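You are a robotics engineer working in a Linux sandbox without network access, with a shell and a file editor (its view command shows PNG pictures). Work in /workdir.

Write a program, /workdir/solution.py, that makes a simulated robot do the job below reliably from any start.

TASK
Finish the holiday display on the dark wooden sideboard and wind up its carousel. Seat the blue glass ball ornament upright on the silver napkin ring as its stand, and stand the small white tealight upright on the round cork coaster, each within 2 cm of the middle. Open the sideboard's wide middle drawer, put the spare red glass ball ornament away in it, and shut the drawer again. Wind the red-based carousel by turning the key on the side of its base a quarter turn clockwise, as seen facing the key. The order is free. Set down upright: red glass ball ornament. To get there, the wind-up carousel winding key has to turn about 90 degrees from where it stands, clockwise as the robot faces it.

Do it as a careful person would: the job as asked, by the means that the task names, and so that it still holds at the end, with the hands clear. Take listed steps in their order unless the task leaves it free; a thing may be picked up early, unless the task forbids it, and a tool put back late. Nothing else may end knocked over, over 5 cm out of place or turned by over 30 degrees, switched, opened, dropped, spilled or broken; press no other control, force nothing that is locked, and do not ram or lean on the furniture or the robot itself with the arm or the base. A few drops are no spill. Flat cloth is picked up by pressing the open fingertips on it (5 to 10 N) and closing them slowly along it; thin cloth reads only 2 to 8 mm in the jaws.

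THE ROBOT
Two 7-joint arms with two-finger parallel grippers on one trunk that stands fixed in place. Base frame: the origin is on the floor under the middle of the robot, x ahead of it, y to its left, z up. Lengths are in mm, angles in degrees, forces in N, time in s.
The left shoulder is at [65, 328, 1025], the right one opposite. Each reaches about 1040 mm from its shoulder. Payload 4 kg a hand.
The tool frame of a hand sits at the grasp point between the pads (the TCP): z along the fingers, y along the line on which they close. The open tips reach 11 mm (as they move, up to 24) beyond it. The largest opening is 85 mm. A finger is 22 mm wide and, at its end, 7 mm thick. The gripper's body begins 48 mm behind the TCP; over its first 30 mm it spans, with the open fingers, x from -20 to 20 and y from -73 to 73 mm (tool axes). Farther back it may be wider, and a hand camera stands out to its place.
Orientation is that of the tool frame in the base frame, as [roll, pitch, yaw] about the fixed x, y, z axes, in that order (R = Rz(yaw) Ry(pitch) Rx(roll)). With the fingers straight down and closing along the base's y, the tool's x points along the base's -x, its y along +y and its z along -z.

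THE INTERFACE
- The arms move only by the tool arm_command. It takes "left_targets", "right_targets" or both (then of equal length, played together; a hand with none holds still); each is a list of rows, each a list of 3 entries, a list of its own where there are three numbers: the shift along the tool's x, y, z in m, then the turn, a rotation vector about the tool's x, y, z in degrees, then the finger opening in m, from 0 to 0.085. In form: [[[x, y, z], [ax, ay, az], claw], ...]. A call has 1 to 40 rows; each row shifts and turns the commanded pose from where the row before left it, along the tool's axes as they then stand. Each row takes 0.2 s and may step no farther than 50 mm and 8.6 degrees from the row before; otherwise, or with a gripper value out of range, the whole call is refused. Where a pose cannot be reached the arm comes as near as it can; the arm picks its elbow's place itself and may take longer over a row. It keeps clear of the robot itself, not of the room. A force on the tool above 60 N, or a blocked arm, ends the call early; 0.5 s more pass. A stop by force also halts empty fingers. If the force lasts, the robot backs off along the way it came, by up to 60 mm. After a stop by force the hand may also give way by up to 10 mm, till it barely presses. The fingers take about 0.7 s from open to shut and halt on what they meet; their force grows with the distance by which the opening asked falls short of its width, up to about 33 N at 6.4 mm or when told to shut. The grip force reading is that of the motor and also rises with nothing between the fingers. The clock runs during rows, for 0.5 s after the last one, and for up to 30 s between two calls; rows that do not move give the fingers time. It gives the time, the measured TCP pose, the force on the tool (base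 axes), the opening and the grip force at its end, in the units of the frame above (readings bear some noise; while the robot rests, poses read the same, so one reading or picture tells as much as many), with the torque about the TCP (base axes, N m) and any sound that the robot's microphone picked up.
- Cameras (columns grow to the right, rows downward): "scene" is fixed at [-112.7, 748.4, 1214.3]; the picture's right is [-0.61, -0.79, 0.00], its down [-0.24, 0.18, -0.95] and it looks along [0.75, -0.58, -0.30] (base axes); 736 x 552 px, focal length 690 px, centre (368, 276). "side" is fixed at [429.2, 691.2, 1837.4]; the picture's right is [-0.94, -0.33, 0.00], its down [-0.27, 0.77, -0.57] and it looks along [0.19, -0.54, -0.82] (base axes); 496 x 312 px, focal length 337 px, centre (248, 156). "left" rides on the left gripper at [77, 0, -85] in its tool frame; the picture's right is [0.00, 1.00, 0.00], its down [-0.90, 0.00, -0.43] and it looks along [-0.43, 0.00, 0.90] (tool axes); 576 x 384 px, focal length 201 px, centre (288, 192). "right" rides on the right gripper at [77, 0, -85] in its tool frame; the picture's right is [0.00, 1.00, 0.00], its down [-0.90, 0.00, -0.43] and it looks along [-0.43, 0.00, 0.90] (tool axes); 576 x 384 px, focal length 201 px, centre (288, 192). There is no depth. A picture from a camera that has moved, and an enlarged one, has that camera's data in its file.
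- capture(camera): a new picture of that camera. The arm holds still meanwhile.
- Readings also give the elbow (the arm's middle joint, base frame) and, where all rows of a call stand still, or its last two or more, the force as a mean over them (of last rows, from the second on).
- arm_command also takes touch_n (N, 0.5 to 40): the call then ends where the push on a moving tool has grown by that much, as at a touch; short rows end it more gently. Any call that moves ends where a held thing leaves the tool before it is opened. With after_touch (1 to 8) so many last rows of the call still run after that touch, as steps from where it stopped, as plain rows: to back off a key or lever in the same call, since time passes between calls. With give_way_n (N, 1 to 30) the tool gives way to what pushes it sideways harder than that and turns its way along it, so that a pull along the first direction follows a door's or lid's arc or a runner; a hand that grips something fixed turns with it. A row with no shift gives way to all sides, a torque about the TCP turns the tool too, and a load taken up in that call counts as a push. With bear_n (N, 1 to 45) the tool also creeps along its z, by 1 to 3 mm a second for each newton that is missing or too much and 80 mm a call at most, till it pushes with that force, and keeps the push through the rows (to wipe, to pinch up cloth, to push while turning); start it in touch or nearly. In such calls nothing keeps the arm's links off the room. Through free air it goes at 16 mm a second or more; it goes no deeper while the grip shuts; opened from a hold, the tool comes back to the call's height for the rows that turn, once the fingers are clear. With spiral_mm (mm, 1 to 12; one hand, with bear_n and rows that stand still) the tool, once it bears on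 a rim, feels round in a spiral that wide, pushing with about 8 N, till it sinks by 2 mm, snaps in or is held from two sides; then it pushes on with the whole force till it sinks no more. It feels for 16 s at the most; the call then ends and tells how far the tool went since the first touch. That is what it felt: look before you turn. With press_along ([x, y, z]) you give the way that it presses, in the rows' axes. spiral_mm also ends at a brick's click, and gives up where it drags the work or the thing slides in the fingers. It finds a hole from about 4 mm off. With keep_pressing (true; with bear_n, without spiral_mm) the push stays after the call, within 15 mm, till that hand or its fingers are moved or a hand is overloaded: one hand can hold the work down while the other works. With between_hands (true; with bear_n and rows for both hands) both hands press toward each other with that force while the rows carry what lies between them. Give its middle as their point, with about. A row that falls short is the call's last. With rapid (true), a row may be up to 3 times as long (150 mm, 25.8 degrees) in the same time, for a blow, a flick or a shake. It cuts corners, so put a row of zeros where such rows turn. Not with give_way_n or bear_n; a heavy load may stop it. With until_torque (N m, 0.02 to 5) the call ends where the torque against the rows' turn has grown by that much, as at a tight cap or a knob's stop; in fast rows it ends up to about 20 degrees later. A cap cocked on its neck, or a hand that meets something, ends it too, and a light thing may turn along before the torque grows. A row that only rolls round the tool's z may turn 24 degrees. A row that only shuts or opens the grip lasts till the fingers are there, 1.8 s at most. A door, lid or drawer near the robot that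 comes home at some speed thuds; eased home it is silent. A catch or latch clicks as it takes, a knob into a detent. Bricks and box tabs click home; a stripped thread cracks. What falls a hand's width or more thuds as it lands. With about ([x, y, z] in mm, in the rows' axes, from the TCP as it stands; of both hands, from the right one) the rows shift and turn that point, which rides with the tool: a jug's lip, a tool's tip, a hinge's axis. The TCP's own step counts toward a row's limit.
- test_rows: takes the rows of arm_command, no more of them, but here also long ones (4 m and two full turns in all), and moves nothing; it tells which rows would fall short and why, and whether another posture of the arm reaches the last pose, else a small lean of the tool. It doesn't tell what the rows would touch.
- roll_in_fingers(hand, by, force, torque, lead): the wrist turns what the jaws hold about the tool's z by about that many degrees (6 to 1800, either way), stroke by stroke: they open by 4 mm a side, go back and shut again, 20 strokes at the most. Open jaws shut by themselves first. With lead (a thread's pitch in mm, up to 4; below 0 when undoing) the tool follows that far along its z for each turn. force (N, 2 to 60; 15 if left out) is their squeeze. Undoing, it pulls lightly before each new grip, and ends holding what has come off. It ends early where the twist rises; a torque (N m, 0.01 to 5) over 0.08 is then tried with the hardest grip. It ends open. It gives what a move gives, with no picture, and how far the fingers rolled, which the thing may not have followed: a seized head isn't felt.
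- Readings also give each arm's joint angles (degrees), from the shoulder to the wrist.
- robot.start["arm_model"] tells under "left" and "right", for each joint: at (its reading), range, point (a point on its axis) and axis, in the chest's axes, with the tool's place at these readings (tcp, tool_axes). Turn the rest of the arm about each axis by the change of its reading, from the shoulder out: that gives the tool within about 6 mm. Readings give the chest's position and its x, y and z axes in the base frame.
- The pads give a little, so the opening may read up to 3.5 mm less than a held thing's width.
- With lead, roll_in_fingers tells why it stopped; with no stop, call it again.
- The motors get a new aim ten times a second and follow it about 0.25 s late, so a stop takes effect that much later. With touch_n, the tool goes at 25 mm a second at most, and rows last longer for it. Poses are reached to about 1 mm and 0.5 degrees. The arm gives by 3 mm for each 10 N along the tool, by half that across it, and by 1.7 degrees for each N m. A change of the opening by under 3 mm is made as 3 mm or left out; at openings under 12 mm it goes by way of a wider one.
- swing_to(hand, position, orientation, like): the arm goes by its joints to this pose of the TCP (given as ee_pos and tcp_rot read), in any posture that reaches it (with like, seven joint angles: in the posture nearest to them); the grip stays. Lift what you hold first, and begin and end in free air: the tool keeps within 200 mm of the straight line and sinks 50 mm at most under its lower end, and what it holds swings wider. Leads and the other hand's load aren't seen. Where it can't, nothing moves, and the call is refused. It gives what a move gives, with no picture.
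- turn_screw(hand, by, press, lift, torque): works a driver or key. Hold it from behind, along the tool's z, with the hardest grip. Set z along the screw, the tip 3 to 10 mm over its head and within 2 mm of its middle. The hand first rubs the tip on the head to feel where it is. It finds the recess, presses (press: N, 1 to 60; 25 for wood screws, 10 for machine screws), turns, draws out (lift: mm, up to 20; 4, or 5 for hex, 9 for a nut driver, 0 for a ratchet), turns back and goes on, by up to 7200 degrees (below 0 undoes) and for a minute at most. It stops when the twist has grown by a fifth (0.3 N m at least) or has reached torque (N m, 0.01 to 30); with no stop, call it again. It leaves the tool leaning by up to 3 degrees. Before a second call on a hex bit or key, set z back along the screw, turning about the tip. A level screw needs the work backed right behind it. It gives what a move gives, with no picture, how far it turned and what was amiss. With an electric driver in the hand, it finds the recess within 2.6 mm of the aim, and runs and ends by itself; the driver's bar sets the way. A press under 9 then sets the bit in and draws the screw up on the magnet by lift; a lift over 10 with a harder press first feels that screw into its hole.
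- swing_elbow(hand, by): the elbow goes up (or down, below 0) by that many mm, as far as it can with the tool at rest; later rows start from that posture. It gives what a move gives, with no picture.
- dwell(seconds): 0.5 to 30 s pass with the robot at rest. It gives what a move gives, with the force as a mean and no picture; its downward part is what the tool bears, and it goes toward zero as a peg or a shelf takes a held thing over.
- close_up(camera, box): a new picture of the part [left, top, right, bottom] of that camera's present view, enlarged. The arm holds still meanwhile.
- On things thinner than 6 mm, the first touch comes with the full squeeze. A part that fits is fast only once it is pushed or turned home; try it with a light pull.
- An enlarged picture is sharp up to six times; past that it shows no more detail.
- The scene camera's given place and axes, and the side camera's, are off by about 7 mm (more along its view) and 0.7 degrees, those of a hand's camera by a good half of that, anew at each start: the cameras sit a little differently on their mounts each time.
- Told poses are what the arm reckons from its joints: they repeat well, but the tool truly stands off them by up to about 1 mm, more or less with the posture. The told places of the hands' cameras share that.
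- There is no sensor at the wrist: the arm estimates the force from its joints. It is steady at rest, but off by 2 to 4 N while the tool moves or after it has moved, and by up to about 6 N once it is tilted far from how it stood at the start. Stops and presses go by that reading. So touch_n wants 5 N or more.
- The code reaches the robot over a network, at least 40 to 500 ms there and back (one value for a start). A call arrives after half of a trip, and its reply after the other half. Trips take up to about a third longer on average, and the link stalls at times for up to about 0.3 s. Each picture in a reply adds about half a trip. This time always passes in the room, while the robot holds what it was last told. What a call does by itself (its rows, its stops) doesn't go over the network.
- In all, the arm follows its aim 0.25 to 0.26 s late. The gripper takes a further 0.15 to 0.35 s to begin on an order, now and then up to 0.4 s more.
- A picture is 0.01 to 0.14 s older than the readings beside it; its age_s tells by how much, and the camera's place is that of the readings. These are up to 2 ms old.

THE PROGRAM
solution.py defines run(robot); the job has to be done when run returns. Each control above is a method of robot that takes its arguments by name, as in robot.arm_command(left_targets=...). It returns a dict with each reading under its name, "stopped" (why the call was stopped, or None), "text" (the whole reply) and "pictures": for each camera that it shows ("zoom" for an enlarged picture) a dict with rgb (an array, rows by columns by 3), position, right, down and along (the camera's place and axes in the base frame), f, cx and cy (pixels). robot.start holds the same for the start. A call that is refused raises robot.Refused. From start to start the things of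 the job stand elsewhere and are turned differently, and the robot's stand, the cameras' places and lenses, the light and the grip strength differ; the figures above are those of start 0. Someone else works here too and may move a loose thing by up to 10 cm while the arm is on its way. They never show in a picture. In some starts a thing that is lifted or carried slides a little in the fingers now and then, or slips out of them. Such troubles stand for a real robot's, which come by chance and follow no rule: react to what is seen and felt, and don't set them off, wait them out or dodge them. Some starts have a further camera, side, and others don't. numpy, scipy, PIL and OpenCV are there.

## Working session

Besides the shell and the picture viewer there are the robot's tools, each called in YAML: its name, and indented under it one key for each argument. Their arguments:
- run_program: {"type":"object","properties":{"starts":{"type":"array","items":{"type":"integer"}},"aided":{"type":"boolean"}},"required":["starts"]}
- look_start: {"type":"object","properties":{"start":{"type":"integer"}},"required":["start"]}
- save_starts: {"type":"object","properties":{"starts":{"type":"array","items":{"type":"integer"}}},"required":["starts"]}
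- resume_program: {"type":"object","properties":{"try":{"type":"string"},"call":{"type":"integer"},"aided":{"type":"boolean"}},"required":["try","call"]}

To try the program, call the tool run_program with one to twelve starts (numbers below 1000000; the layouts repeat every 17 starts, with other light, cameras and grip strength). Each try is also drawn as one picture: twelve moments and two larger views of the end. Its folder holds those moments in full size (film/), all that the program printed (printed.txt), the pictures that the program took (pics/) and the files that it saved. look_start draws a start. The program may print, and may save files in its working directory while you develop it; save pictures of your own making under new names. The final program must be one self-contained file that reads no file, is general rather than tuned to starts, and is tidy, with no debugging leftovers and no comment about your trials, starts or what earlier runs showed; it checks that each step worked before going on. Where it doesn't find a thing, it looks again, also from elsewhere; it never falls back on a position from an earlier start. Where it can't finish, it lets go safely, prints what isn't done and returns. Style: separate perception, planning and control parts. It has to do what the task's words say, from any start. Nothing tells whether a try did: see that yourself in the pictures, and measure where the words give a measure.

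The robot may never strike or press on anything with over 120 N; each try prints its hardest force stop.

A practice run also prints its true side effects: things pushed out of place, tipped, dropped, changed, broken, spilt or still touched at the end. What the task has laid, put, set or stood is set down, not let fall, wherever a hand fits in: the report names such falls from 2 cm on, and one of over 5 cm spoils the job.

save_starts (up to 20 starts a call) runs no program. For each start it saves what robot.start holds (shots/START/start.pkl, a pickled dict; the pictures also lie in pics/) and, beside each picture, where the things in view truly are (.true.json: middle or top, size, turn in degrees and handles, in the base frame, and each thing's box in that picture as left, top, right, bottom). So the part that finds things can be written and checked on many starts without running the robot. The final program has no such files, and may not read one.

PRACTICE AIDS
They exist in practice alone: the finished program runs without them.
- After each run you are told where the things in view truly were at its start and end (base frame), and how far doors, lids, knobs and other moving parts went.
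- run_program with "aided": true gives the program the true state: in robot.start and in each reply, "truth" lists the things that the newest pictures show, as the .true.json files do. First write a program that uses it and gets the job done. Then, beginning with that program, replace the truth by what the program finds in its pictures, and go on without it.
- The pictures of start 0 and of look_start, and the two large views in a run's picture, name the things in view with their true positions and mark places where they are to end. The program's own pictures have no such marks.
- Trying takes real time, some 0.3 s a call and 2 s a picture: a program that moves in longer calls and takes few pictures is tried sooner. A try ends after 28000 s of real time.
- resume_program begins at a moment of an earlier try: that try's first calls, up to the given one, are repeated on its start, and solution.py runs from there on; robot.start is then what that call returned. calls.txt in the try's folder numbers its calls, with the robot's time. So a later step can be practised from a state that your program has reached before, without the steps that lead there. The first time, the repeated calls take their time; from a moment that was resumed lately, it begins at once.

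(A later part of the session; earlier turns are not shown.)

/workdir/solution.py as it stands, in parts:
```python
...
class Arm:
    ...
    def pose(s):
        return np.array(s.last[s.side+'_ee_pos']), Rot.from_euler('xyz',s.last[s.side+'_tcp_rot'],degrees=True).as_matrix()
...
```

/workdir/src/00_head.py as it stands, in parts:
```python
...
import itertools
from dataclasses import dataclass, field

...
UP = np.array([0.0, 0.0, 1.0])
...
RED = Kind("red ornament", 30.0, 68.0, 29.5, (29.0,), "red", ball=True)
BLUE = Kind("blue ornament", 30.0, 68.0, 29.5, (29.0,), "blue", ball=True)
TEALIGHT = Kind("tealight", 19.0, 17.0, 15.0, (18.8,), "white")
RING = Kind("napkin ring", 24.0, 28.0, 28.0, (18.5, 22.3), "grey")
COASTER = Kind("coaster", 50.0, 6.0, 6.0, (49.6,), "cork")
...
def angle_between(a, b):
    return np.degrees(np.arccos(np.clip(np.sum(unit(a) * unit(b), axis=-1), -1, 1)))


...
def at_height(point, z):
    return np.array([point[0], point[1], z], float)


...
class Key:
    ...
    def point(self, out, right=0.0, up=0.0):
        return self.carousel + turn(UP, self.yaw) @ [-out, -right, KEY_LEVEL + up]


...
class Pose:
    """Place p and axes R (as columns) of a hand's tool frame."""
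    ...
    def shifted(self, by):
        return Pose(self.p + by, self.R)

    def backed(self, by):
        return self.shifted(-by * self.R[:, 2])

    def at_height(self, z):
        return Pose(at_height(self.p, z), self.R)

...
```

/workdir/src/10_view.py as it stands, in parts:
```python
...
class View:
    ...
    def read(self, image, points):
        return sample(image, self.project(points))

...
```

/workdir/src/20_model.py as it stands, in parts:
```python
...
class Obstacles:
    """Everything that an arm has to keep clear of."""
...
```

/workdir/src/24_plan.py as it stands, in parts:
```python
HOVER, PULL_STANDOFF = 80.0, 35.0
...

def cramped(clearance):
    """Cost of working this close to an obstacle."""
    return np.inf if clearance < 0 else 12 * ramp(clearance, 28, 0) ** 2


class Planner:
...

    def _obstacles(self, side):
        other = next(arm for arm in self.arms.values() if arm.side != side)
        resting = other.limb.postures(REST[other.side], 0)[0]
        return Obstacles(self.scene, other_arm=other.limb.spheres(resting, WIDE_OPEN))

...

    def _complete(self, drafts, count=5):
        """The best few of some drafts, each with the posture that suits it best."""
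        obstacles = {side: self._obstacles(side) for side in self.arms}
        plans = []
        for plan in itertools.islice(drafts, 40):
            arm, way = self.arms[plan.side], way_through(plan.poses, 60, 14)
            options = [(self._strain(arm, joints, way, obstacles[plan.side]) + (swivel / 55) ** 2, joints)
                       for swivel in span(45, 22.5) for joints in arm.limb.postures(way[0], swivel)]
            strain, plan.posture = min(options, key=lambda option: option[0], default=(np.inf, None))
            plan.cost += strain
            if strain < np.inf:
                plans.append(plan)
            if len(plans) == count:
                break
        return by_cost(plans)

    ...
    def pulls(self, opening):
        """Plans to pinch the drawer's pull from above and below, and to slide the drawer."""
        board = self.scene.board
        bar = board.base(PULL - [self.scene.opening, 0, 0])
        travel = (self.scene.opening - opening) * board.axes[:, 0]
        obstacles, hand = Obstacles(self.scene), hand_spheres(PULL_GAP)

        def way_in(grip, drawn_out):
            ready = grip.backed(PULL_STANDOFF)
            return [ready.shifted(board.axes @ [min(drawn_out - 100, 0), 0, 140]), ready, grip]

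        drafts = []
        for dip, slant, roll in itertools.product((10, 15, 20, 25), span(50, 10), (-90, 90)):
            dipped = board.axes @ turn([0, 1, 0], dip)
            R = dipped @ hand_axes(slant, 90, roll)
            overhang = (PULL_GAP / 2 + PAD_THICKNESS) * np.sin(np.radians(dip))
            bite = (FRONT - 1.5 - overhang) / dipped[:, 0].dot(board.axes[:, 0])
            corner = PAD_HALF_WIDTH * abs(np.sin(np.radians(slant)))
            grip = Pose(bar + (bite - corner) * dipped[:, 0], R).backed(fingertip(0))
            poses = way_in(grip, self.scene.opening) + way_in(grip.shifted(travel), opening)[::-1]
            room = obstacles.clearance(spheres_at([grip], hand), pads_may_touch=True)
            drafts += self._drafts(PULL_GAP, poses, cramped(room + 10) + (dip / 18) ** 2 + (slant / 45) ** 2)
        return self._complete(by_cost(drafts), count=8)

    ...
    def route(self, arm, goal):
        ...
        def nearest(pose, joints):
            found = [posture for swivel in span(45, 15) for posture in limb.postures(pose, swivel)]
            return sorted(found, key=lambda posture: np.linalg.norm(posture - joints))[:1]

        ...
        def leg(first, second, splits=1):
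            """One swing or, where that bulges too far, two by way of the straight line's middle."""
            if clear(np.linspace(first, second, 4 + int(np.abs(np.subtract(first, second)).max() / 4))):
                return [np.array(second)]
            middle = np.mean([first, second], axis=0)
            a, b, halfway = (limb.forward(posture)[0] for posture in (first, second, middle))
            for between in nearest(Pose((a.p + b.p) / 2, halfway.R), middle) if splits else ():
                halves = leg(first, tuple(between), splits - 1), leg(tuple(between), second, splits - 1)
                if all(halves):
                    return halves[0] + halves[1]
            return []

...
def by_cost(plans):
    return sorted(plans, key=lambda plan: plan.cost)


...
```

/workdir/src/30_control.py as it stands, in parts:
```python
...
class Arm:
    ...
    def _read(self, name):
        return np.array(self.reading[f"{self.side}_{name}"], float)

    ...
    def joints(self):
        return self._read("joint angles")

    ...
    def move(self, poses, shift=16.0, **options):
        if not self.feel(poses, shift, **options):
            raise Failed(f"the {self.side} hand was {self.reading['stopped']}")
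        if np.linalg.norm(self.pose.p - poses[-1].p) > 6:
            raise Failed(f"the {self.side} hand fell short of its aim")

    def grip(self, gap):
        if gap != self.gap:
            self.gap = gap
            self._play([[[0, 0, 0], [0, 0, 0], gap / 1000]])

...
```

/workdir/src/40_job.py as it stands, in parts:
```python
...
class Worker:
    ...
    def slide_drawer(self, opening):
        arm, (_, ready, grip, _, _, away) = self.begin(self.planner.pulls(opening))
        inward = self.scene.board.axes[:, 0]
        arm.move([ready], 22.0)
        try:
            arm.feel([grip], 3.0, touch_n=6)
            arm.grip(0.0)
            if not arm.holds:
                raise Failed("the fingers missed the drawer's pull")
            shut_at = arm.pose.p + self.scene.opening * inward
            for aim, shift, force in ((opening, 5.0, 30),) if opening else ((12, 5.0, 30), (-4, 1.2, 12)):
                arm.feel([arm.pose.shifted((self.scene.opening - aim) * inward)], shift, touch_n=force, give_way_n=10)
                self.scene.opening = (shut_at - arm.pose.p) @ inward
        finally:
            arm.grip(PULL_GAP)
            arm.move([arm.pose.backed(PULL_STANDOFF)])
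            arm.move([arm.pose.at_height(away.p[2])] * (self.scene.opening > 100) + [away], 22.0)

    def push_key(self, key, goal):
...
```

```bash
cd /workdir && python3 - <<'E'
s=open('src/24_plan.py').read()
s=s.replace('''    def _obstacles(self, side):''','''    def _obstacles(self, side, scene=None):''').replace("return Obstacles(self.scene, other_arm","return Obstacles(scene or self.scene, other_arm")
s=s.replace("def _complete(self, drafts, count=5):","def _complete(self, drafts, count=5, scene=None):").replace("{side: self._obstacles(side) for","{side: self._obstacles(side, scene) for")
s=s.replace('''(dip / 18) ** 2 + (slant / 45) ** 2)
        return self._complete(by_cost(drafts), count=8)''','''((dip - 14) / 10) ** 2 + (slant / 45) ** 2)
        return self._complete(by_cost(drafts), count=8, scene=replace(self.scene, opening=0.0))''')
s=s.replace("for between in nearest(Pose((a.p + b.p) / 2, halfway.R), middle) if splits else ():","for between in [middle] + nearest(Pose((a.p + b.p) / 2, halfway.R), middle) if splits else ():").replace("two by way of the straight line's middle.","two shorter ones.")
open('src/24_plan.py','w').write(s)
E
sed -i 's/import dataclass, field/import dataclass, field, replace/' src/00_head.py
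export OMP_NUM_THREADS=1; python3 dev/t_plan.py 6 0 8 4 10 11 12 13 14 > tmp/p1.txt & python3 dev/t_plan.py 6 1 2 3 5 6 7 9 15 16; wait; cat tmp/p1.txt
cat > dev/shim.py <<'E'

# ---------------- development shim
import json as _json, traceback as _tb, pickle as _pk
np.set_printoptions(precision=1,suppress=True,linewidth=200)
_N={RED:'red glass ornament',BLUE:'blue glass ornament',TEALIGHT:'tealight',RING:'sterling napkin ring',COASTER:'coaster'}
_S=dict(T={},views=[],t=0)
def _truth(r):
    t=r.get('truth')
    if t is not None and r.get('pictures'):
        if isinstance(t,dict): t=t['things']
        _S['T']={x['name']:x for x in t}
def _wrap(owner,name,after):
    f=getattr(owner,name) if not isinstance(owner,dict) else owner[name]
    def g(*a,**k):
        r=f(*a,**k); after(r,*a,**k); return r
    if isinstance(owner,dict): owner[name]=g
    else: setattr(owner,name,g)
def _call(r,arm,control,**k):
    _S['t']=r['time']
    if control in('capture','close_up'): _truth(r); return
    o={x:y for x,y in k.items() if x in('touch_n','give_way_n')}
    extra=f" dq {np.abs(arm.joints-k['like']).max():.0f}" if control=='swing_to' else f" rows {len(k[arm.side+'_targets'])} {o or ''}"
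    snd={x:y for x,y in r.items() if 'sound' in x and y}
    print(f"  {r['time']:.0f} {arm.side[0]} {control[:5]}{extra} p{arm.pose.p} q{arm.joints.round().astype(int)} F{arm._read('wrist_force')} g{arm._read('finger_gap')}/{arm.squeeze}",(r['stopped'] or '')[:110],snd or '')
    for x in snd: arm.reading[x]=None
_wrap(Arm,'_call',_call)
def _look(v,arm,*a):
    _S['views'].append(dict(t=_S['t'],side=arm.side,position=v.position,axes=v.axes,f=v.f,centre=v.centre,pose=(arm.pose.p,arm.pose.R),gap=arm.gap,args=a,truth=_S['T'],by=[f.name for f in _tb.extract_stack()[-7:-2]]))
_wrap(Arm,'look',_look)
def _sight(r,view,kind,near,reach,*a):
    if _tb.extract_stack()[-3].name in('search','<listcomp>'): return
    t=_S['T'].get(_N[kind]); print(f"   #{len(_S['views'])} sight {kind.name} {r.place} s{r.score:.2f}", f"err{(r.place-t['centre'])[:2]} tilt {t['tilt']} foot {t['foot_top_z'][0]}" if t else '')
_wrap(globals(),'sight',_sight)
_wrap(globals(),'find_cap',lambda r,*a:print('     cap',None if r is None else f'{angle_between(r,UP):.0f}'))
def _tk():
    t=_S['T'].get('wind-up carousel winding key'); return (t['pivot'],t['now']) if t else ''
_wrap(globals(),'fit_key',lambda r,*a:print(f"   #{len(_S['views'])} key {r[0].point(70)} a{r[0].angle:.1f} s{r[1]:.2f}",_tk()))
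def _tp():
    t=_S['T'].get('lowboy middle drawer'); return (t['handles'],t['now']) if t else ''
_wrap(globals(),'find_pull',lambda r,*a:print(f"   #{len(_S['views'])} pull {r.place} s{r.score:.2f}",_tp()))
_wrap(globals(),'sight_carousel',lambda r,*a:print(f"   carousel {r.place} s{r.score:.2f}"))
_wrap(globals(),'find_mount_error',lambda r,*a:print(f"   mount {r[0]} s{r[1]:.2f}"))
_wrap(globals(),'find_sideboard',lambda r,*a:print(f"   board {r[0].origin} {r[0].yaw} s{r[1]:.2f}"))
_wrap(globals(),'find_bare_floor',lambda r,*a:print(f"   #{len(_S['views'])} bare {len(r)}"))
_wrap(globals(),'find_clutter',lambda r,*a:(_S.update(clutter=r),print(f"   clutter {len(r)}")))
for _n in('pulls','key_pushes','transfers'):
    _wrap(Planner,_n,lambda r,*a,_n=_n,**k:print(' PLAN',_n,[(p.side[0],round(float(p.cost),1)) for p in r[:4]],*([r[0].poses[0].R[:,2]*100,r[0].poses[-1].R[:,2]*100] if r else [])))
_wrap(Arm,'can_follow',lambda r,*a:r or print('  CANNOT FOLLOW'))
_run=run
def run(robot):
    try: _run(robot)
    except Exception: print(_tb.format_exc())
    finally: _pk.dump(_S,open('log.pkl','wb'))
E
cat > dev/build.sh <<'E'
#!/bin/bash
cd /workdir
python3 - "$@" <<'P'
import glob,sys
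s='\n\n\n'.join(open(f).read().strip('\n') for f in sorted(glob.glob('src/*.py')))+'\n'
for f in sys.argv[1:]: s+=open(f).read()
open('solution.py','w').write(s); compile(s,'s','exec'); print(s.count('\n'),'lines')
P
E
chmod +x dev/build.sh; python3 - <<'E'
s=open('/workdir/dev/shim.py').read()
s=s.replace("_S=dict(T={},views=[],t=0)","""_S=dict(T={},views=[],t=0)
import builtins as _b
_L=[]
def print(*a):
    t=' '.join(map(str,a)); _L.append(t)
    if not t.startswith(' '): _b.print(t)""").replace("finally: _pk.dump(_S,open('log.pkl','wb'))","finally:\n        with open('log.pkl','wb') as f: _pk.dump(_S,f)\n        with open('log.txt','w') as f: f.write('\\n'.join(_L)+'\\n')")
open('/workdir/dev/shim.py','w').write(s)
E
dev/build.sh dev/shim.py
```

```text
== 1 [685. 275.   0.]
open    r c0.6 [ 21  76 -85][ 21  76 -85] q[ 68  57   0  91 122  57 -68] route None dq 81 q6min 48 0.6+0.7s
== 2 [735. 275.   0.]
== 3 [685. 375.   0.]
== 5 [685. 275.   0.]
open    r c0.6 [ 21  76 -85][ 21  76 -85] q[ 68  57   0  91 122  57 -68] route None dq 81 q6min 48 0.6+0.7s
== 6 [635. 325.   0.]
== 7 [735. 275.   0.]
== 9 [ 750. -219.    0.]
== 15 [685. 275.   0.]
open    r c0.6 [ 21  76 -85][ 21  76 -85] q[ 68  57   0  91 122  57 -68] route None dq 81 q6min 48 0.6+0.7s
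== 16 [685. 275.   0.]
open    r c0.6 [ 21  76 -85][ 21  76 -85] q[ 68  57   0  91 122  57 -68] route None dq 81 q6min 48 0.6+0.7s
== 0 [685. 375.   0.]
== 8 [635. 325.   0.]
tea     l c8.8 [ 0 60  0][-10  60   0] q[  14   51   29   79 -122   18  106] route 2 dq 105 q6min 18 0.7+0.1s
== 4 [635. 275.   0.]
open    r c0.5 [ 10  75 -87][ 10  75 -87] q[ 76  60   0  82 100  64 -54] route None dq 89 q6min 54 0.6+0.7s
== 10 [685. 375.   0.]
== 11 [735. 275.   0.]
== 12 [685. 275.   0.]
open    r c0.6 [ 21  76 -85][ 21  76 -85] q[ 68  57   0  91 122  57 -68] route None dq 81 q6min 48 0.6+0.7s
== 13 [635. 325.   0.]
== 14 [635. 325.   0.]
1517 lines
```

run_program:
  starts: [0,9]
  aided: true

```text
start 0: the program ran to its end; ended at 88 s after 43 calls; force stops 0; side effects: none; picture: runs/007_start0/film.png
truly, at the start (base frame, mm): lowboy middle drawer middle [852.0, 375.0, 749.0], slid to 0.0 (shut 0.0, open 320.0); blue glass ornament middle [841.0, 90.0, 892.0], turned 180.0 degrees; sterling napkin ring middle [765.0, 81.0, 874.0], turned 177.0 degrees; tealight middle [771.0, 328.0, 868.0], turned 111.0 degrees; coaster middle [731.0, 190.0, 863.0], turned 180.0 degrees; red glass ornament middle [845.0, 207.0, 892.0], turned 175.0 degrees; wind-up carousel winding key middle [718.0, -133.0, 892.0], turned to 0.1 degrees (shut 0.0, open 360.0)
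truly, at the end (base frame, mm): lowboy middle drawer middle [613.0, 375.0, 749.0], slid to 239.1 (shut 0.0, open 320.0); blue glass ornament middle [841.0, 90.0, 892.0], turned 180.0 degrees; sterling napkin ring middle [765.0, 81.0, 874.0], turned 177.0 degrees; tealight middle [771.0, 328.0, 868.0], turned 111.0 degrees; coaster middle [731.0, 190.0, 863.0], turned 180.0 degrees; red glass ornament middle [845.0, 207.0, 892.0], turned 175.0 degrees; lowboy middle drawer compartment top [679.0, 375.0, 723.0], turned -90.0 degrees; wind-up carousel winding key middle [718.0, -120.0, 879.0], turned to 88.0 degrees (shut 0.0, open 360.0); napkin middle [678.0, 374.0, 725.0], its own corners [[585.0, 483.0, 724.0], [584.0, 477.0, 725.0], [592.0, 478.0, 726.0], [596.0, 480.0, 727.0]], 26% lying open; village fir tree middle [766.0, 514.0, 905.0], turned 180.0 degrees; village fir tree middle [777.0, 614.0, 895.0], turned 180.0 degrees
truly, parts that move: lowboy middle drawer slides from 0 (shut) to 320 (open) mm: 0 at the start, 0 to 239.1 on the way, 239.1 at the end; wind-up carousel winding key turns from 0 (shut) to 360 (open) degrees: 0.1 at the start, 0.1 to 88 on the way, 88 at the end; wind-up carousel platform turns from 0 (shut) to 360 (open) degrees: -0 at the start, -0 to 203.2 on the way, 203.2 at the end; lowboy upper right drawer slides from 0 (shut) to 320 (open) mm: 0 at the start, 0 to 0 on the way, 0 at the end; lowboy lower right drawer slides from 0 (shut) to 320 (open) mm: 0 at the start, 0 to 0 on the way, 0 at the end
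Done: wind the carousel
Traceback (most recent call last):
  File "solution.py", line 1513, in run
    try: _run(robot)
         ~~~~^^^^^^^
  File "solution.py", line 1457, in run
    Job(robot).do()
    ~~~~~~~~~~~~~^^
  File "solution.py", line 1447, in do
    step()
    ~~~~^^
  File "solution.py", line 1414, in stow_red
    self.worker.slide_drawer(DRAWER_TRAVEL)
    ~~~~~~~~~~~~~~~~~~~~~~~~^^^^^^^^^^^^^^^
  File "solution.py", line 1289, in slide_drawer
    arm.move([arm.pose.at_height(away.p[2])] * (self.scene.opening > 100) + [away], 22.0)
             ~~~~~~~~~~~~~~~~~~~~~~~~~~~~~~~~^~~~~~~~~~~~~~~~~~~~~~~~~~~~
TypeError: can't multiply sequence by non-int of type 'numpy.bool'

start 9: the program ran to its end; ended at 126 s after 52 calls; force stops 0; side effects: none; picture: runs/007_start9/film.png
truly, at the start (base frame, mm): lowboy middle drawer middle [867.0, -337.0, 749.0], slid to 0.0 (shut 0.0, open 320.0); blue glass ornament middle [692.0, -515.0, 892.0], turned -174.0 degrees; sterling napkin ring middle [607.0, -474.0, 874.0], turned -69.0 degrees; tealight middle [870.0, -255.0, 868.0], turned -160.0 degrees; coaster middle [651.0, -382.0, 863.0], turned 135.0 degrees; red glass ornament middle [822.0, -313.0, 892.0], turned 153.0 degrees; wind-up carousel winding key middle [414.0, -602.0, 892.0], turned to 0.1 degrees (shut 0.0, open 360.0); wind-up carousel platform middle [495.0, -665.0, 997.0], turned to -0.0 degrees (shut 0.0, open 360.0)
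truly, at the end (base frame, mm): lowboy middle drawer middle [696.0, -166.0, 749.0], slid to 241.7 (shut 0.0, open 320.0); blue glass ornament middle [692.0, -515.0, 892.0], turned -174.0 degrees; sterling napkin ring middle [607.0, -474.0, 874.0], turned -69.0 degrees; tealight middle [870.0, -255.0, 868.0], turned -160.0 degrees; coaster middle [651.0, -382.0, 863.0], turned 135.0 degrees; red glass ornament middle [822.0, -313.0, 892.0], turned 153.0 degrees; lowboy middle drawer compartment top [743.0, -213.0, 723.0], turned -135.0 degrees; wind-up carousel winding key middle [424.0, -592.0, 879.0], turned to 88.5 degrees (shut 0.0, open 360.0); napkin middle [742.0, -213.0, 725.0], its own corners [[753.0, -70.0, 724.0], [748.0, -74.0, 725.0], [755.0, -78.0, 726.0], [759.0, -79.0, 727.0]], 26% lying open; wind-up carousel platform middle [495.0, -664.0, 997.0], turned to 225.9 degrees (shut 0.0, open 360.0); village fir tree middle [904.0, -177.0, 905.0], turned 135.0 degrees
truly, parts that move: lowboy middle drawer slides from 0 (shut) to 320 (open) mm: 0 at the start, 0 to 241.7 on the way, 241.7 at the end; wind-up carousel winding key turns from 0 (shut) to 360 (open) degrees: 0.1 at the start, 0.1 to 88.5 on the way, 88.5 at the end; wind-up carousel platform turns from 0 (shut) to 360 (open) degrees: -0 at the start, -0 to 225.9 on the way, 225.9 at the end; lowboy upper right drawer slides from 0 (shut) to 320 (open) mm: 0 at the start, 0 to 0 on the way, 0 at the end; lowboy lower right drawer slides from 0 (shut) to 320 (open) mm: 0 at the start, 0 to 0 on the way, 0 at the end
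Done: wind the carousel
Traceback (most recent call last):
  File "solution.py", line 1513, in run
    try: _run(robot)
         ~~~~^^^^^^^
  File "solution.py", line 1457, in run
    Job(robot).do()
    ~~~~~~~~~~~~~^^
  File "solution.py", line 1447, in do
    step()
    ~~~~^^
  File "solution.py", line 1414, in stow_red
    self.worker.slide_drawer(DRAWER_TRAVEL)
    ~~~~~~~~~~~~~~~~~~~~~~~~^^^^^^^^^^^^^^^
  File "solution.py", line 1289, in slide_drawer
    arm.move([arm.pose.at_height(away.p[2])] * (self.scene.opening > 100) + [away], 22.0)
             ~~~~~~~~~~~~~~~~~~~~~~~~~~~~~~~~^~~~~~~~~~~~~~~~~~~~~~~~~~~~
TypeError: can't multiply sequence by non-int of type 'numpy.bool'
```

```bash
cd /workdir && cat runs/007_start0/log.txt | head -60 | cut -c1-190; grep -v "sight\|cap " runs/007_start9/log.txt | head -50 | cut -c1-190
python3 - <<'E'
s=open('src/24_plan.py').read()
s=s.replace('''

        def way_in(grip, drawn_out):
            ready = grip.backed(PULL_STANDOFF)
            return [ready.shifted(board.axes @ [min(drawn_out - 100, 0), 0, 140]), ready, grip]

''','\n').replace("poses = way_in(grip, self.scene.opening) + way_in(grip.shifted(travel), opening)[::-1]","slid = grip.shifted(travel)\n            poses = way_off_pull(grip, board, self.scene.opening)[::-1] + [grip, slid] + way_off_pull(slid, board, opening)")
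s=s.replace('''def cramped(''','''def way_off_pull(grip, board, opening):
    """From the drawer's pull back, and up into free air."""
    ready = grip.backed(PULL_STANDOFF)
    return [ready, ready.shifted(board.axes @ [min(opening - 100, 0), 0, 140])]


def cramped(''')
open('src/24_plan.py','w').write(s)
s=open('src/40_job.py').read()
s=s.replace("arm.move([arm.pose.backed(PULL_STANDOFF)])\n            arm.move([arm.pose.at_height(away.p[2])] * (self.scene.opening > 100) + [away], 22.0)","arm.move(way_off_pull(arm.pose, self.scene.board, self.scene.opening), 18.0)").replace("(_, ready, grip, _, _, away)","(_, ready, grip, *_)")
open('src/40_job.py','w').write(s)
E
dev/build.sh dev/shim.py
```

```text
   board [688. 352.   0.] 0.0 s2.39
  9 l swing dq 1 p[ 400.3  459.6 1250. ] q[-34 -11   1  86 -17  80  34] F[ 0.6 -0.2 -0.4] g85.2/0.1  
   mount [ 2.5 -3.4 -1.2  0.5  0.4 -0.2] s0.78
  16 r swing dq 3 p[ 399.9 -380.2 1250.3] q[-12 -15   2  89  -7  77  14] F[0.4 1.6 0.6] g85.2/0.1  
   mount [1.  0.  2.5 0.2 0.3 0.3] s0.85
  21 l swing dq 1 p[ 656.  190. 1110.] q[ 18  18   0  84  16  45 -26] F[ 2.   0.2 -0.9] g85.2/0.0  
   #3 sight red ornament [844.3 206.9 889.5] s0.81 err[-0.7 -0.1] tilt 0 foot 860.0
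     cap 2
   #4 sight blue ornament [840.7  90.2 889.5] s0.73 err[-0.3  0.2] tilt 0 foot 860.0
     cap 5
   #5 sight coaster [731.2 189.6 866. ] s0.74 err[ 0.2 -0.4] tilt 0 foot 860.0
   #6 sight napkin ring [765.1  81.1 888. ] s0.65 err[0.1 0.1] tilt 0 foot 860.0
   #7 sight tealight [771.3 328.1 875. ] s0.59 err[0.3 0.1] tilt 0 foot 860.0
  26 l arm_c rows 3  p[ 630.9  229.6 1109.7] q[ 14  13  -1  90  13  42 -21] F[ 1.4  0.7 -0.7] g85.2/0.1  
   carousel [ 818. -120.  860.] s0.69
   carousel [ 819.5 -118.5  860. ] s0.78
   clutter 3285
  32 l swing dq 1 p[555.8 352.2 809.9] q[ -4  36   0 131   7 -23  -3] F[ 1.7  1.8 -0.5] g85.2/0.1  
   #11 pull [684.  374.7 754.7] s0.72 ([[685.0, 375.0, 754.0]], 0.0)
  38 l swing dq 1 p[ 583.3 -118.4  919.4] q[ 55  44   1  81  53  42 -92] F[ 0.7  1.7 -0.4] g85.2/0.1  
   #12 key [ 748.2 -119.5  892. ] a-6.5 s0.46 ([750.0, -120.0, 892.0], 0.1)
 PLAN key_pushes [('l', 0.0), ('l', 0.1), ('l', 0.2), ('l', 0.2)] [ 74.3   0.  -66.9] [ 74.3   0.  -66.9]
  40 l swing dq 1 p[ 644.  -107.1  974.3] q[ 52  43   1  76  57  42 -88] F[0.6 0.3 0.2] g85.2/0.1  
  42 l arm_c rows 1  p[ 644.7 -106.   974. ] q[ 51  43   1  76  57  42 -88] F[0.9 0.5 0.5] g50.4/0.0  
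  44 l arm_c rows 4  p[ 696.8 -105.5  963.3] q[ 47  48   0  68  55  42 -82] F[ 1.3  0.6 -0.6] g50.4/0.1  
  50 l arm_c rows 27 {'touch_n': 20} p[ 695.7 -113.2  900.3] q[ 49  53   4  70  58  36 -90] F[-0.9  0.9  1. ] g50.4/0.8  
   #13 key [ 750.3 -119.9  892. ] a66.6 s0.43 ([750.0, -120.0, 892.0], 67.0)
  52 l arm_c rows 6 {'touch_n': 20} p[ 696.3 -107.1  894.5] q[ 50  53   5  71  59  35 -92] F[ 1.2 -1.3  1.1] g50.4/0.8  
   #14 key [ 750.2 -118.7  892. ] a87.3 s0.43 ([750.0, -120.0, 892.0], 88.0)
  55 l arm_c rows 11  p[ 666.9 -121.5  967. ] q[ 51  47   2  70  54  43 -85] F[2.  0.4 0.6] g50.4/0.0  
  56 l swing dq 2 p[ 582.1 -119.6  920.3] q[ 56  44   2  82  54  41 -92] F[1.  2.3 0.5] g50.4/0.2  
  58 l arm_c rows 1  p[ 582.2 -119.5  919.4] q[ 56  44   2  81  53  41 -92] F[ 1.2  0.8 -0.2] g85.2/0.0  
   #15 key [ 749.5 -118.6  892. ] a87.7 s0.54 ([750.0, -120.0, 892.0], 88.0)
Done: wind the carousel
 PLAN pulls [('l', 1.9), ('l', 2.0), ('l', 2.1), ('l', 2.1)] [ 74.  -64.3 -19.8] [ 74.  -64.3 -19.8]
  63 l swing dq 3 p[562.4 146.  911.7] q[ 16  23   3 124  62 -13 -99] F[-0.3  0.6  0.9] g85.2/0.0  
  67 l swing dq 1 p[542.4 412.8 905.1] q[ -49   53   -1  119   91  -78 -108] F[0.6 1.5 0.1] g85.2/0.0  
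  68 l arm_c rows 1  p[542.6 412.6 904.9] q[ -49   53   -1  119   91  -78 -108] F[0.6 1.5 0.1] g22.0/0.1  
  70 l arm_c rows 8  p[642.2 412.1 765.4] q[ -42   75   -5   97   84  -73 -107] F[-0.1  1.3  0. ] g22.0/0.0  
  74 l arm_c rows 12 {'touch_n': 6} p[668.2 389.7 759. ] q[ -39   76   -6   95   81  -71 -109] F[-0.1  2.6  1. ] g22.0/0.2  
  75 l arm_c rows 1  p[668.  389.9 758.7] q[ -39   76   -6   95   81  -71 -109] F[0.5 1.7 0.4] g6.4/32.5  
  83 l arm_c rows 40 {'touch_n': 30, 'give_way_n': 10} p[469.3 389.8 759. ] q[-54  77   1 121  92 -78 -82] F[3.4 2.2 0.9] g6.4/33.0  
  86 l arm_c rows 8 {'touch_n': 30, 'give_way_n': 10} p[429.2 389.8 759.1] q[-58  78   4 124  96 -79 -77] F[5.5 1.9 0.7] g6.4/32.4  
  87 l arm_c rows 1  p[428.2 388.9 760.2] q[-58  78   4 124  96 -79 -77] F[-0.2  2.4 -0.7] g22.0/0.1  
  88 l arm_c rows 3  p[402.4 411.7 767.5] q[-62  76   7 124 102 -80 -79] F[ 0.5  1.8 -1.1] g22.0/0.1  
Traceback (most recent call last):
  File "solution.py", line 1513, in run
    try: _run(robot)
         ~~~~^^^^^^^
  File "solution.py", line 1457, in run
    Job(robot).do()
    ~~~~~~~~~~~~~^^
  File "solution.py", line 1447, in do
    step()
    ~~~~^^
  File "solution.py", line 1414, in stow_red
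    self.worker.slide_drawer(DRAWER_TRAVEL)
    ~~~~~~~~~~~~~~~~~~~~~~~~^^^^^^^^^^^^^^^
  File "solution.py", line 1289, in slide_drawer
    arm.move([arm.pose.at_height(away.p[2])] * (self.scene.opening > 100) + [away], 22.0)
Done: wind the carousel
 PLAN pulls [('l', 0.5), ('l', 0.7), ('l', 0.7), ('l', 0.8)] [ 55.  -79.5 -25.5] [ 55.  -79.5 -25.5]
  100 l swing dq 3 p[ 493.3 -307.3  910.6] q[ 54  46   2  90  42 -12 -86] F[-2.1 -0.4 -1.3] g85.2/0.0  
  103 l swing dq 4 p[ 649.9 -104.7  907.3] q[  21   54   -4  104   37  -54 -104] F[-3.1 -1.  -2.5] g85.2/0.1  
  105 l arm_c rows 1  p[ 649.6 -104.8  907.3] q[  21   53   -4  104   37  -54 -104] F[-1.6 -0.3 -2.7] g22.4/0.1  
  107 l arm_c rows 8  p[ 720.4 -176.8  767.3] q[  25   77   -4   76   36  -50 -105] F[-1.6 -0.4 -2.8] g22.4/0.0  
  110 l arm_c rows 12 {'touch_n': 6} p[ 739.4 -201.8  758.1] q[  27   80   -4   68   36  -46 -108] F[-1.5  0.9 -1.3] g22.4/0.1  
  112 l arm_c rows 1  p[ 740.3 -202.2  759.6] q[  27   80   -4   68   36  -45 -108] F[ 0.  -1.2 -0.9] g6.4/20.4  
  121 l arm_c rows 40 {'touch_n': 30, 'give_way_n': 10} p[598.2 -60.2 759.4] q[ 18  73  -4 109  34 -74 -88] F[-0.7 -3.4  0.6] g6.4/20.5  
  123 l arm_c rows 8 {'touch_n': 30, 'give_way_n': 10} p[569.4 -31.5 759.4] q[ 16  73  -3 115  36 -80 -85] F[ 0.4 -4.4  0.2] g6.4/21.5  
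  124 l arm_c rows 1  p[570.4 -30.4 758.2] q[ 16  73  -3 115  36 -80 -85] F[-0.2 -0.7 -2.9] g22.0/0.1  
  126 l arm_c rows 3  p[549.9  -2.6 767.6] q[ 13  72  -2 121  39 -84 -82] F[-0.3 -0.8 -3.1] g22.0/0.1  
Traceback (most recent call last):
  File "solution.py", line 1513, in run
    try: _run(robot)
1518 lines
```

run_program:
  starts: [0,9,8]
  aided: true

```text
start 0: the program ran to its end; ended at 249 s after 138 calls; force stops 0; side effects: none; picture: runs/008_start0/film.png
truly, at the start (base frame, mm): lowboy middle drawer middle [852.0, 375.0, 749.0], slid to 0.0 (shut 0.0, open 320.0); blue glass ornament middle [841.0, 90.0, 892.0], turned 180.0 degrees; sterling napkin ring middle [765.0, 81.0, 874.0], turned 177.0 degrees; tealight middle [771.0, 328.0, 868.0], turned 111.0 degrees; coaster middle [731.0, 190.0, 863.0], turned 180.0 degrees; red glass ornament middle [845.0, 207.0, 892.0], turned 175.0 degrees; wind-up carousel winding key middle [718.0, -133.0, 892.0], turned to 0.1 degrees (shut 0.0, open 360.0)
truly, at the end (base frame, mm): lowboy middle drawer middle [852.0, 375.0, 749.0], slid to 0.0 (shut 0.0, open 320.0); blue glass ornament middle [765.0, 80.0, 915.0], turned 179.0 degrees; sterling napkin ring middle [765.0, 80.0, 874.0], turned 177.0 degrees; tealight middle [732.0, 191.0, 874.0], turned 112.0 degrees; coaster middle [731.0, 190.0, 863.0], turned 180.0 degrees; red glass ornament middle [832.0, 235.0, 755.0], turned 136.0 degrees; wind-up carousel winding key middle [718.0, -119.0, 879.0], turned to 91.2 degrees (shut 0.0, open 360.0)
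truly, parts that move: lowboy middle drawer slides from 0 (shut) to 320 (open) mm: 0 at the start, 0 to 239.3 on the way, 0 at the end; wind-up carousel winding key turns from 0 (shut) to 360 (open) degrees: 0.1 at the start, 0.1 to 91.2 on the way, 91.2 at the end; wind-up carousel platform turns from 0 (shut) to 360 (open) degrees: -0 at the start, -0 to 217.6 on the way, 217.6 at the end; lowboy upper right drawer slides from 0 (shut) to 320 (open) mm: 0 at the start, 0 to 0 on the way, 0 at the end; lowboy lower right drawer slides from 0 (shut) to 320 (open) mm: 0 at the start, 0 to 0 on the way, 0 at the end
Done: wind the carousel
Done: put the red ornament into the drawer
Done: shut the drawer
Done: stand the tealight on the coaster
Done: seat the blue ornament on the ring

start 9: the program ran to its end; ended at 367 s after 171 calls; force stops 0; side effects: none; picture: runs/008_start9/film.png
truly, at the start (base frame, mm): lowboy middle drawer middle [867.0, -337.0, 749.0], slid to 0.0 (shut 0.0, open 320.0); blue glass ornament middle [692.0, -515.0, 892.0], turned -174.0 degrees; sterling napkin ring middle [607.0, -474.0, 874.0], turned -69.0 degrees; tealight middle [870.0, -255.0, 868.0], turned -160.0 degrees; coaster middle [651.0, -382.0, 863.0], turned 135.0 degrees; red glass ornament middle [822.0, -313.0, 892.0], turned 153.0 degrees; wind-up carousel winding key middle [414.0, -602.0, 892.0], turned to 0.1 degrees (shut 0.0, open 360.0); wind-up carousel platform middle [495.0, -665.0, 997.0], turned to -0.0 degrees (shut 0.0, open 360.0)
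truly, at the end (base frame, mm): lowboy middle drawer middle [867.0, -337.0, 749.0], slid to 0.0 (shut 0.0, open 320.0); blue glass ornament middle [607.0, -474.0, 915.0], turned -174.0 degrees; sterling napkin ring middle [607.0, -474.0, 874.0], turned -69.0 degrees; tealight middle [868.0, -251.0, 868.0], turned -154.0 degrees; coaster middle [651.0, -382.0, 863.0], turned 135.0 degrees; red glass ornament middle [944.0, -216.0, 755.0], turned -177.0 degrees; wind-up carousel winding key middle [423.0, -593.0, 879.0], turned to 88.4 degrees (shut 0.0, open 360.0); wind-up carousel platform middle [495.0, -665.0, 997.0], turned to 212.4 degrees (shut 0.0, open 360.0)
truly, parts that move: lowboy middle drawer slides from 0 (shut) to 320 (open) mm: 0 at the start, 0 to 242.5 on the way, 0 at the end; wind-up carousel winding key turns from 0 (shut) to 360 (open) degrees: 0.1 at the start, 0.1 to 88.4 on the way, 88.4 at the end; wind-up carousel platform turns from 0 (shut) to 360 (open) degrees: -0 at the start, -0 to 212.4 on the way, 212.4 at the end; lowboy upper right drawer slides from 0 (shut) to 320 (open) mm: 0 at the start, 0 to 0 on the way, 0 at the end; lowboy lower right drawer slides from 0 (shut) to 320 (open) mm: 0 at the start, 0 to 0 on the way, 0 at the end; lowboy upper left drawer slides from 0 (shut) to 320 (open) mm: 0 at the start, 0 to 0 on the way, 0 at the end
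Done: wind the carousel
Done: put the red ornament into the drawer
Done: shut the drawer
Trying to stand the tealight on the coaster: the coaster is no longer where it was seen
Trying to stand the tealight on the coaster: the tealight is not seen in the fingers
Done: seat the blue ornament on the ring

start 8: the program ran to its end; ended at 325 s after 202 calls; force stops 0; side effects: tealight k1 tipped; picture: runs/008_start8/film.png
truly, at the start (base frame, mm): lowboy middle drawer middle [802.0, 325.0, 749.0], slid to 0.0 (shut 0.0, open 320.0); blue glass ornament middle [695.0, 43.0, 892.0], turned 8.0 degrees; sterling napkin ring middle [767.0, 4.0, 874.0], turned -81.0 degrees; tealight middle [902.0, 341.0, 868.0], turned 41.0 degrees; coaster middle [720.0, 160.0, 863.0], turned -154.0 degrees; red glass ornament middle [764.0, 292.0, 892.0], turned -76.0 degrees; wind-up carousel winding key middle [668.0, -183.0, 892.0], turned to 0.1 degrees (shut 0.0, open 360.0); wind-up carousel platform middle [770.0, -170.0, 997.0], turned to -0.0 degrees (shut 0.0, open 360.0); village fir tree middle [776.0, 464.0, 905.0], turned 180.0 degrees; wind-up carousel middle [770.0, -170.0, 887.0], turned -90.0 degrees
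truly, at the end (base frame, mm): lowboy middle drawer middle [802.0, 325.0, 749.0], slid to 0.0 (shut 0.0, open 320.0); blue glass ornament middle [767.0, 4.0, 915.0], turned 7.0 degrees; sterling napkin ring middle [767.0, 4.0, 874.0], turned -81.0 degrees; tealight middle [894.0, 390.0, 879.0], turned -2.0 degrees; coaster middle [720.0, 160.0, 863.0], turned -154.0 degrees; red glass ornament middle [783.0, 184.0, 755.0], turned -111.0 degrees; wind-up carousel winding key middle [668.0, -171.0, 879.0], turned to 85.5 degrees (shut 0.0, open 360.0)
truly, parts that move: lowboy middle drawer slides from 0 (shut) to 320 (open) mm: 0 at the start, 0 to 235.8 on the way, 0 at the end; wind-up carousel winding key turns from 0 (shut) to 360 (open) degrees: 0.1 at the start, 0.1 to 85.5 on the way, 85.5 at the end; wind-up carousel platform turns from 0 (shut) to 360 (open) degrees: -0 at the start, -0 to 203.2 on the way, 203.2 at the end; lowboy upper right drawer slides from 0 (shut) to 320 (open) mm: 0 at the start, 0 to 0 on the way, 0 at the end; lowboy lower right drawer slides from 0 (shut) to 320 (open) mm: 0 at the start, 0 to 0 on the way, 0 at the end; dining room window sash slides from 0 (shut) to 400 (open) mm: 0 at the start, 0 to 0 on the way, 0 at the end; lowboy upper left drawer slides from 0 (shut) to 320 (open) mm: 0 at the start, 0 to 0 on the way, 0 at the end
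Done: wind the carousel
Done: put the red ornament into the drawer
Done: shut the drawer
Trying to stand the tealight on the coaster: the fingers closed without the tealight
Trying to stand the tealight on the coaster: not found: tealight
Done: seat the blue ornament on the ring
```

```bash
cd /workdir; sed -n '/Done: wind/,$p' runs/008_start0/log.txt | sed -n '/bare/,$p' | cut -c1-170 | grep -v "swing\|cap " | sed 's/stopped in row/STOP/; s/ arm_c//' | awk '!/sight/ || n++>=0' | head -90
```

```text
   #17 bare 39
   #18 sight red ornament [844.9 207.4 889.5] s0.82 err[-0.1  0.4] tilt 0 foot 860.0
   #19 sight blue ornament [840.6  91.2 889.5] s0.71 err[-0.4  1.2] tilt 0 foot 860.0
   #20 sight coaster [731.1 190.6 866. ] s0.77 err[0.1 0.6] tilt 0 foot 860.0
   #21 sight napkin ring [765.3  81.6 888. ] s0.56 err[0.3 0.6] tilt 0 foot 860.0
   #22 sight tealight [771.7 328.5 875. ] s0.58 err[0.7 0.5] tilt 0 foot 860.0
 PLAN transfers [('l', 2.1), ('l', 2.1), ('l', 2.1), ('l', 2.2)] [ 55.7 -32.1 -76.6] [ 22.  -60.4 -76.6]
  119 l rows 1  p[845.  207.8 968.1] q[   4   48    5   60  146  -40 -132] F[ 0.4 -0.2  0.5] g77.5/0.1  
   #23 sight red ornament [845.6 207.1 889.5] s0.79 err[0.6 0.1] tilt 0 foot 860.0
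  120 l rows 1  p[845.  206.6 955.9] q[   4   49    5   61  145  -38 -131] F[0.  1.2 0.9] g77.5/0.1  
  123 l rows 14 {'touch_n': 8} p[846.  206.5 888. ] q[   2   53    0   65  143  -30 -125] F[-0.5  1.4  0.6] g77.5/0.0  
  124 l rows 1  p[845.9 206.4 888.2] q[   2   53    0   65  143  -30 -125] F[2.2 2.4 1.8] g58.9/9.1  
  129 l rows 21  p[593.7 235.6 907.2] q[-28  40 -26  97 145 -43 -76] F[ 0.5  1.3 -0.3] g58.9/8.4  
  132 l rows 11  p[594.  234.2 766.6] q[-29  57 -29 100 142 -27 -62] F[-0.4  0.   0.9] g58.9/8.0  
   #24 sight red ornament [595.9 234.9 768.5] s0.67 err[1.9 0.9] tilt 1 foot 738.0
  133 l rows 1  p[592.8 233.6 764.3] q[-30  57 -29 100 142 -26 -62] F[ 0.1  0.9 -0.7] g58.9/8.3  
  136 l rows 15 {'touch_n': 5} p[592.1 234.7 751.2] q[-29  58 -29 100 142 -25 -61] F[0.1 1.3 0.4] g58.9/8.2 STOP 13 (left hand): the force on the tool cha
  138 l rows 1  p[592.1 234.6 751.2] q[-29  58 -29 100 142 -25 -61] F[0.1 0.9 0. ] g76.8/0.0  
  141 l rows 14  p[591.7 234.4 967.4] q[-26  33 -22  94 145 -51 -82] F[-0.1  1.6 -1.1] g76.8/0.1  
   #25 sight red ornament [593.3 235.2 752.5] s0.86 err[1.3 0.2] tilt 0 foot 723.0
Done: put the red ornament into the drawer
 PLAN pulls [('l', 1.5), ('l', 1.5), ('l', 1.9), ('l', 2.1)] [ 74.  -64.3 -19.8] [ 74.  -64.3 -19.8]
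  147 l rows 1  p[403.8 413.2 904.7] q[-68  53   0 133 108 -77 -94] F[ 1.9 -0.2  0.6] g22.4/0.1  
  149 l rows 7  p[404.  412.6 765.4] q[-68  76   0 123 104 -72 -81] F[0.  1.  0.1] g22.4/0.0  
  152 l rows 12 {'touch_n': 6} p[429.2 390.  758.6] q[-65  78  -4 124  99 -70 -79] F[-0.3  2.3 -1.1] g22.4/0.0  
  154 l rows 1  p[429.2 390.1 758.8] q[-65  78  -4 124  99 -70 -79] F[0.5 2.2 0.9] g6.4/32.6  
  162 l rows 40 {'touch_n': 30, 'give_way_n': 10} p[625.  390.3 758.8] q[ -48   77  -15  100   88  -64 -103] F[-1.3 -1.4  3.7] g6.4/32.6  
  164 l rows 6 {'touch_n': 30, 'give_way_n': 10} p[655.5 390.2 758.6] q[ -46   77  -16   96   88  -63 -107] F[ 0.3 -1.4  2.4] g6.4/32.8  
  167 l rows 14 {'touch_n': 12, 'give_way_n': 10} p[668.6 390.3 758.8] q[ -45   78  -16   94   87  -62 -109] F[-7.3 -1.1  4.2] g6.4/32.4  
  169 l rows 1  p[668.5 390.3 758.7] q[ -45   78  -16   94   87  -62 -109] F[0.4 1.4 0.1] g22.0/0.0  
  172 l rows 12  p[546.  413.9 905. ] q[ -58   54  -14  118   94  -67 -109] F[0.3 1.  0.5] g22.0/0.0  
  180 l rows 1  p[553.3 412.8 795.4] q[-24  42   1 130  47 -37  -9] F[ 0.5  1.2 -0.1] g85.2/0.0  
   #26 pull [683.9 375.2 754.4] s0.80 ([[685.0, 375.0, 754.0]], 0.0)
Done: shut the drawer
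   #27 sight blue ornament [840.   90.6 889.5] s0.76 err[-1.   0.6] tilt 0 foot 860.0
   #28 sight coaster [731.1 189.9 866. ] s0.75 err[ 0.1 -0.1] tilt 0 foot 860.0
   #29 sight napkin ring [765.   81.4 888. ] s0.66 err[-0.   0.4] tilt 0 foot 860.0
   #30 sight tealight [771.5 328.4 875. ] s0.63 err[0.5 0.4] tilt 0 foot 860.0
 PLAN transfers [('l', 0.9), ('l', 0.9), ('l', 1.1), ('l', 1.4)] [ 57.4   0.  -81.9] [ 57.4   0.  -81.9]
  193 l rows 1  p[765.2 328.4 966. ] q[-19  41 -35  80  43  34 -31] F[ 0.6  1.2 -0.9] g55.2/0.1  
   #31 sight tealight [770.9 327.9 875. ] s0.71 err[-0.1 -0.1] tilt 0 foot 860.0
  195 l rows 4  p[764.2 328.3 903.8] q[-15  44 -27  85  47  25 -37] F[0.6 0.7 1.1] g55.2/0.0  
  196 l rows 4 {'touch_n': 8} p[764.3 326.8 886.7] q[-14  45 -25  86  48  22 -39] F[ 1.4  0.5 -1.6] g55.2/0.1  
  198 l rows 1  p[764.8 327.6 886.6] q[-14  45 -25  86  48  22 -39] F[ 0.7  0.1 -0.3] g38.0/14.8  
  200 l rows 6  p[724.4 315.3 908.6] q[-13  39 -24  94  48  21 -42] F[ 0.2  2.5 -1.1] g38.0/15.2  
   #32 sight coaster [731.6 191.5 866. ] s0.64 err[0.6 1.5] tilt 0 foot 860.0
  203 l rows 10  p[726.2 190.3 909. ] q[  5  40 -17  89  51  26 -57] F[1.3 0.7 0.2] g38.0/15.1  
  203 l rows 1  p[725.3 191.8 909.6] q[  5  40 -18  89  50  26 -57] F[0.5 0.6 0.3] g38.0/14.8  
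   #33 sight tealight [731.4 192.3 897. ] s0.69 err[0.4 0.3] tilt 1 foot 882.0
  204 l rows 1  p[725.4 190.9 906.3] q[  6  40 -16  90  51  26 -58] F[0.8 2.3 1.1] g38.0/14.8  
  208 l rows 15 {'touch_n': 5} p[725.3 191.1 892.8] q[  7  41 -15  91  52  23 -59] F[0.2 1.2 1.4] g38.0/15.8 STOP 15 (left hand): the force on the tool ch
  209 l rows 1  p[725.3 191.1 892.7] q[  7  41 -15  91  52  23 -59] F[0.5 1.3 0.9] g54.8/0.0  
  211 l rows 5  p[724.8 191.1 972.8] q[  2  36 -23  85  44  34 -48] F[0.  0.9 1.2] g54.8/0.0  
   #34 sight tealight [731.8 191.  881. ] s0.79 err[-0.2  0. ] tilt 0 foot 866.0
Done: stand the tealight on the coaster
  215 l rows 1  p[ 651.7  190.  1109.9] q[ 18  17  -1  85  16  44 -27] F[ 2.   0.7 -0.4] g84.8/0.0  
   #35 sight blue ornament [840.2  90.8 889.5] s0.76 err[-0.8  0.8] tilt 0 foot 860.0
   #36 sight napkin ring [765.   81.4 888. ] s0.65 err[-0.   0.4] tilt 0 foot 860.0
   #37 sight tealight [732.  191.1 881. ] s0.79 err[0.  0.1] tilt 0 foot 866.0
 PLAN transfers [('l', 0.4), ('l', 0.4), ('l', 0.6), ('l', 0.9)] [ 64.3   0.  -76.6] [ 64.3   0.  -76.6]
  220 l rows 1  p[839.9  90.8 967.6] q[ 22  51   0  55  23  38 -36] F[-1.7  0.5  0.5] g76.8/0.0  
   #38 sight blue ornament [841.2  90.1 889.5] s0.81 err[0.2 0.1] tilt 0 foot 860.0
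  221 l rows 1  p[841.7  89.5 956.7] q[ 22  52   0  56  23  37 -36] F[0.9 2.1 0.9] g76.8/0.2  
  225 l rows 14 {'touch_n': 8} p[840.3  90.1 888. ] q[ 24  55   3  61  24  29 -40] F[-0.1  1.5  1.2] g76.8/0.1  
  226 l rows 1  p[840.2  90.1 888.1] q[ 24  56   4  60  24  29 -41] F[0.6 1.2 0. ] g59.6/9.6  
  230 l rows 13  p[739.5 177.7 930.3] q[ 22  37   7  90  26  16 -40] F[ 0.6  0.8 -0.6] g59.6/9.2  
   #39 sight napkin ring [765.5  81.7 888. ] s0.60 err[0.5 0.7] tilt 0 foot 860.0
  232 l rows 9  p[765.3  82.4 930. ] q[ 31  44  10  77  24  25 -45] F[-0.3  1.3  0.4] g59.6/9.2  
  233 l rows 1  p[765.2  80.7 929.8] q[ 31  44  10  77  24  25 -45] F[ 1.   2.2 -0.1] g59.6/9.8  
   #40 sight blue ornament [766.4  80.8 931.5] s0.71 err[0.4 0.8] tilt 0 foot 901.0
  234 l rows 1  p[764.7  82.3 927.5] q[ 32  44  10  76  24  26 -46] F[ 0.3  0.5 -1.1] g59.6/9.4  
  238 l rows 15 {'touch_n': 5} p[764.1  80.7 910.3] q[ 32  46  11  78  24  22 -47] F[0.1 1.1 1.7] g59.6/10.0 STOP 15 (left hand): the force on the tool ch
  240 l rows 1  p[764.   80.7 910.2] q[ 32  46  11  78  24  22 -47] F[0.3 1.1 1. ] g77.2/0.0  
  241 l rows 6  p[763.8  81.7 994.2] q[ 29  40   6  72  22  34 -40] F[ 0.1  1.7 -0.3] g77.2/0.1  
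   #41 sight blue ornament [764.6  80.8 915.5] s0.79 err[-0.4  0.8] tilt 0 foot 882.0
Done: seat the blue ornament on the ring
  245 l rows 1  p[ 651.9  189.9 1109.9] q[ 19  17   0  85  15  44 -26] F[0.7 1.7 0. ] g85.2/0.0  
   #42 sight blue ornament [763.2  83.2 915.5] s0.69 err[-1.8  3.2] tilt 0 foot 882.0
   #43 sight tealight [732.2 191.3 881. ] s0.78 err[0.2 0.3] tilt 0 foot 866.0
```

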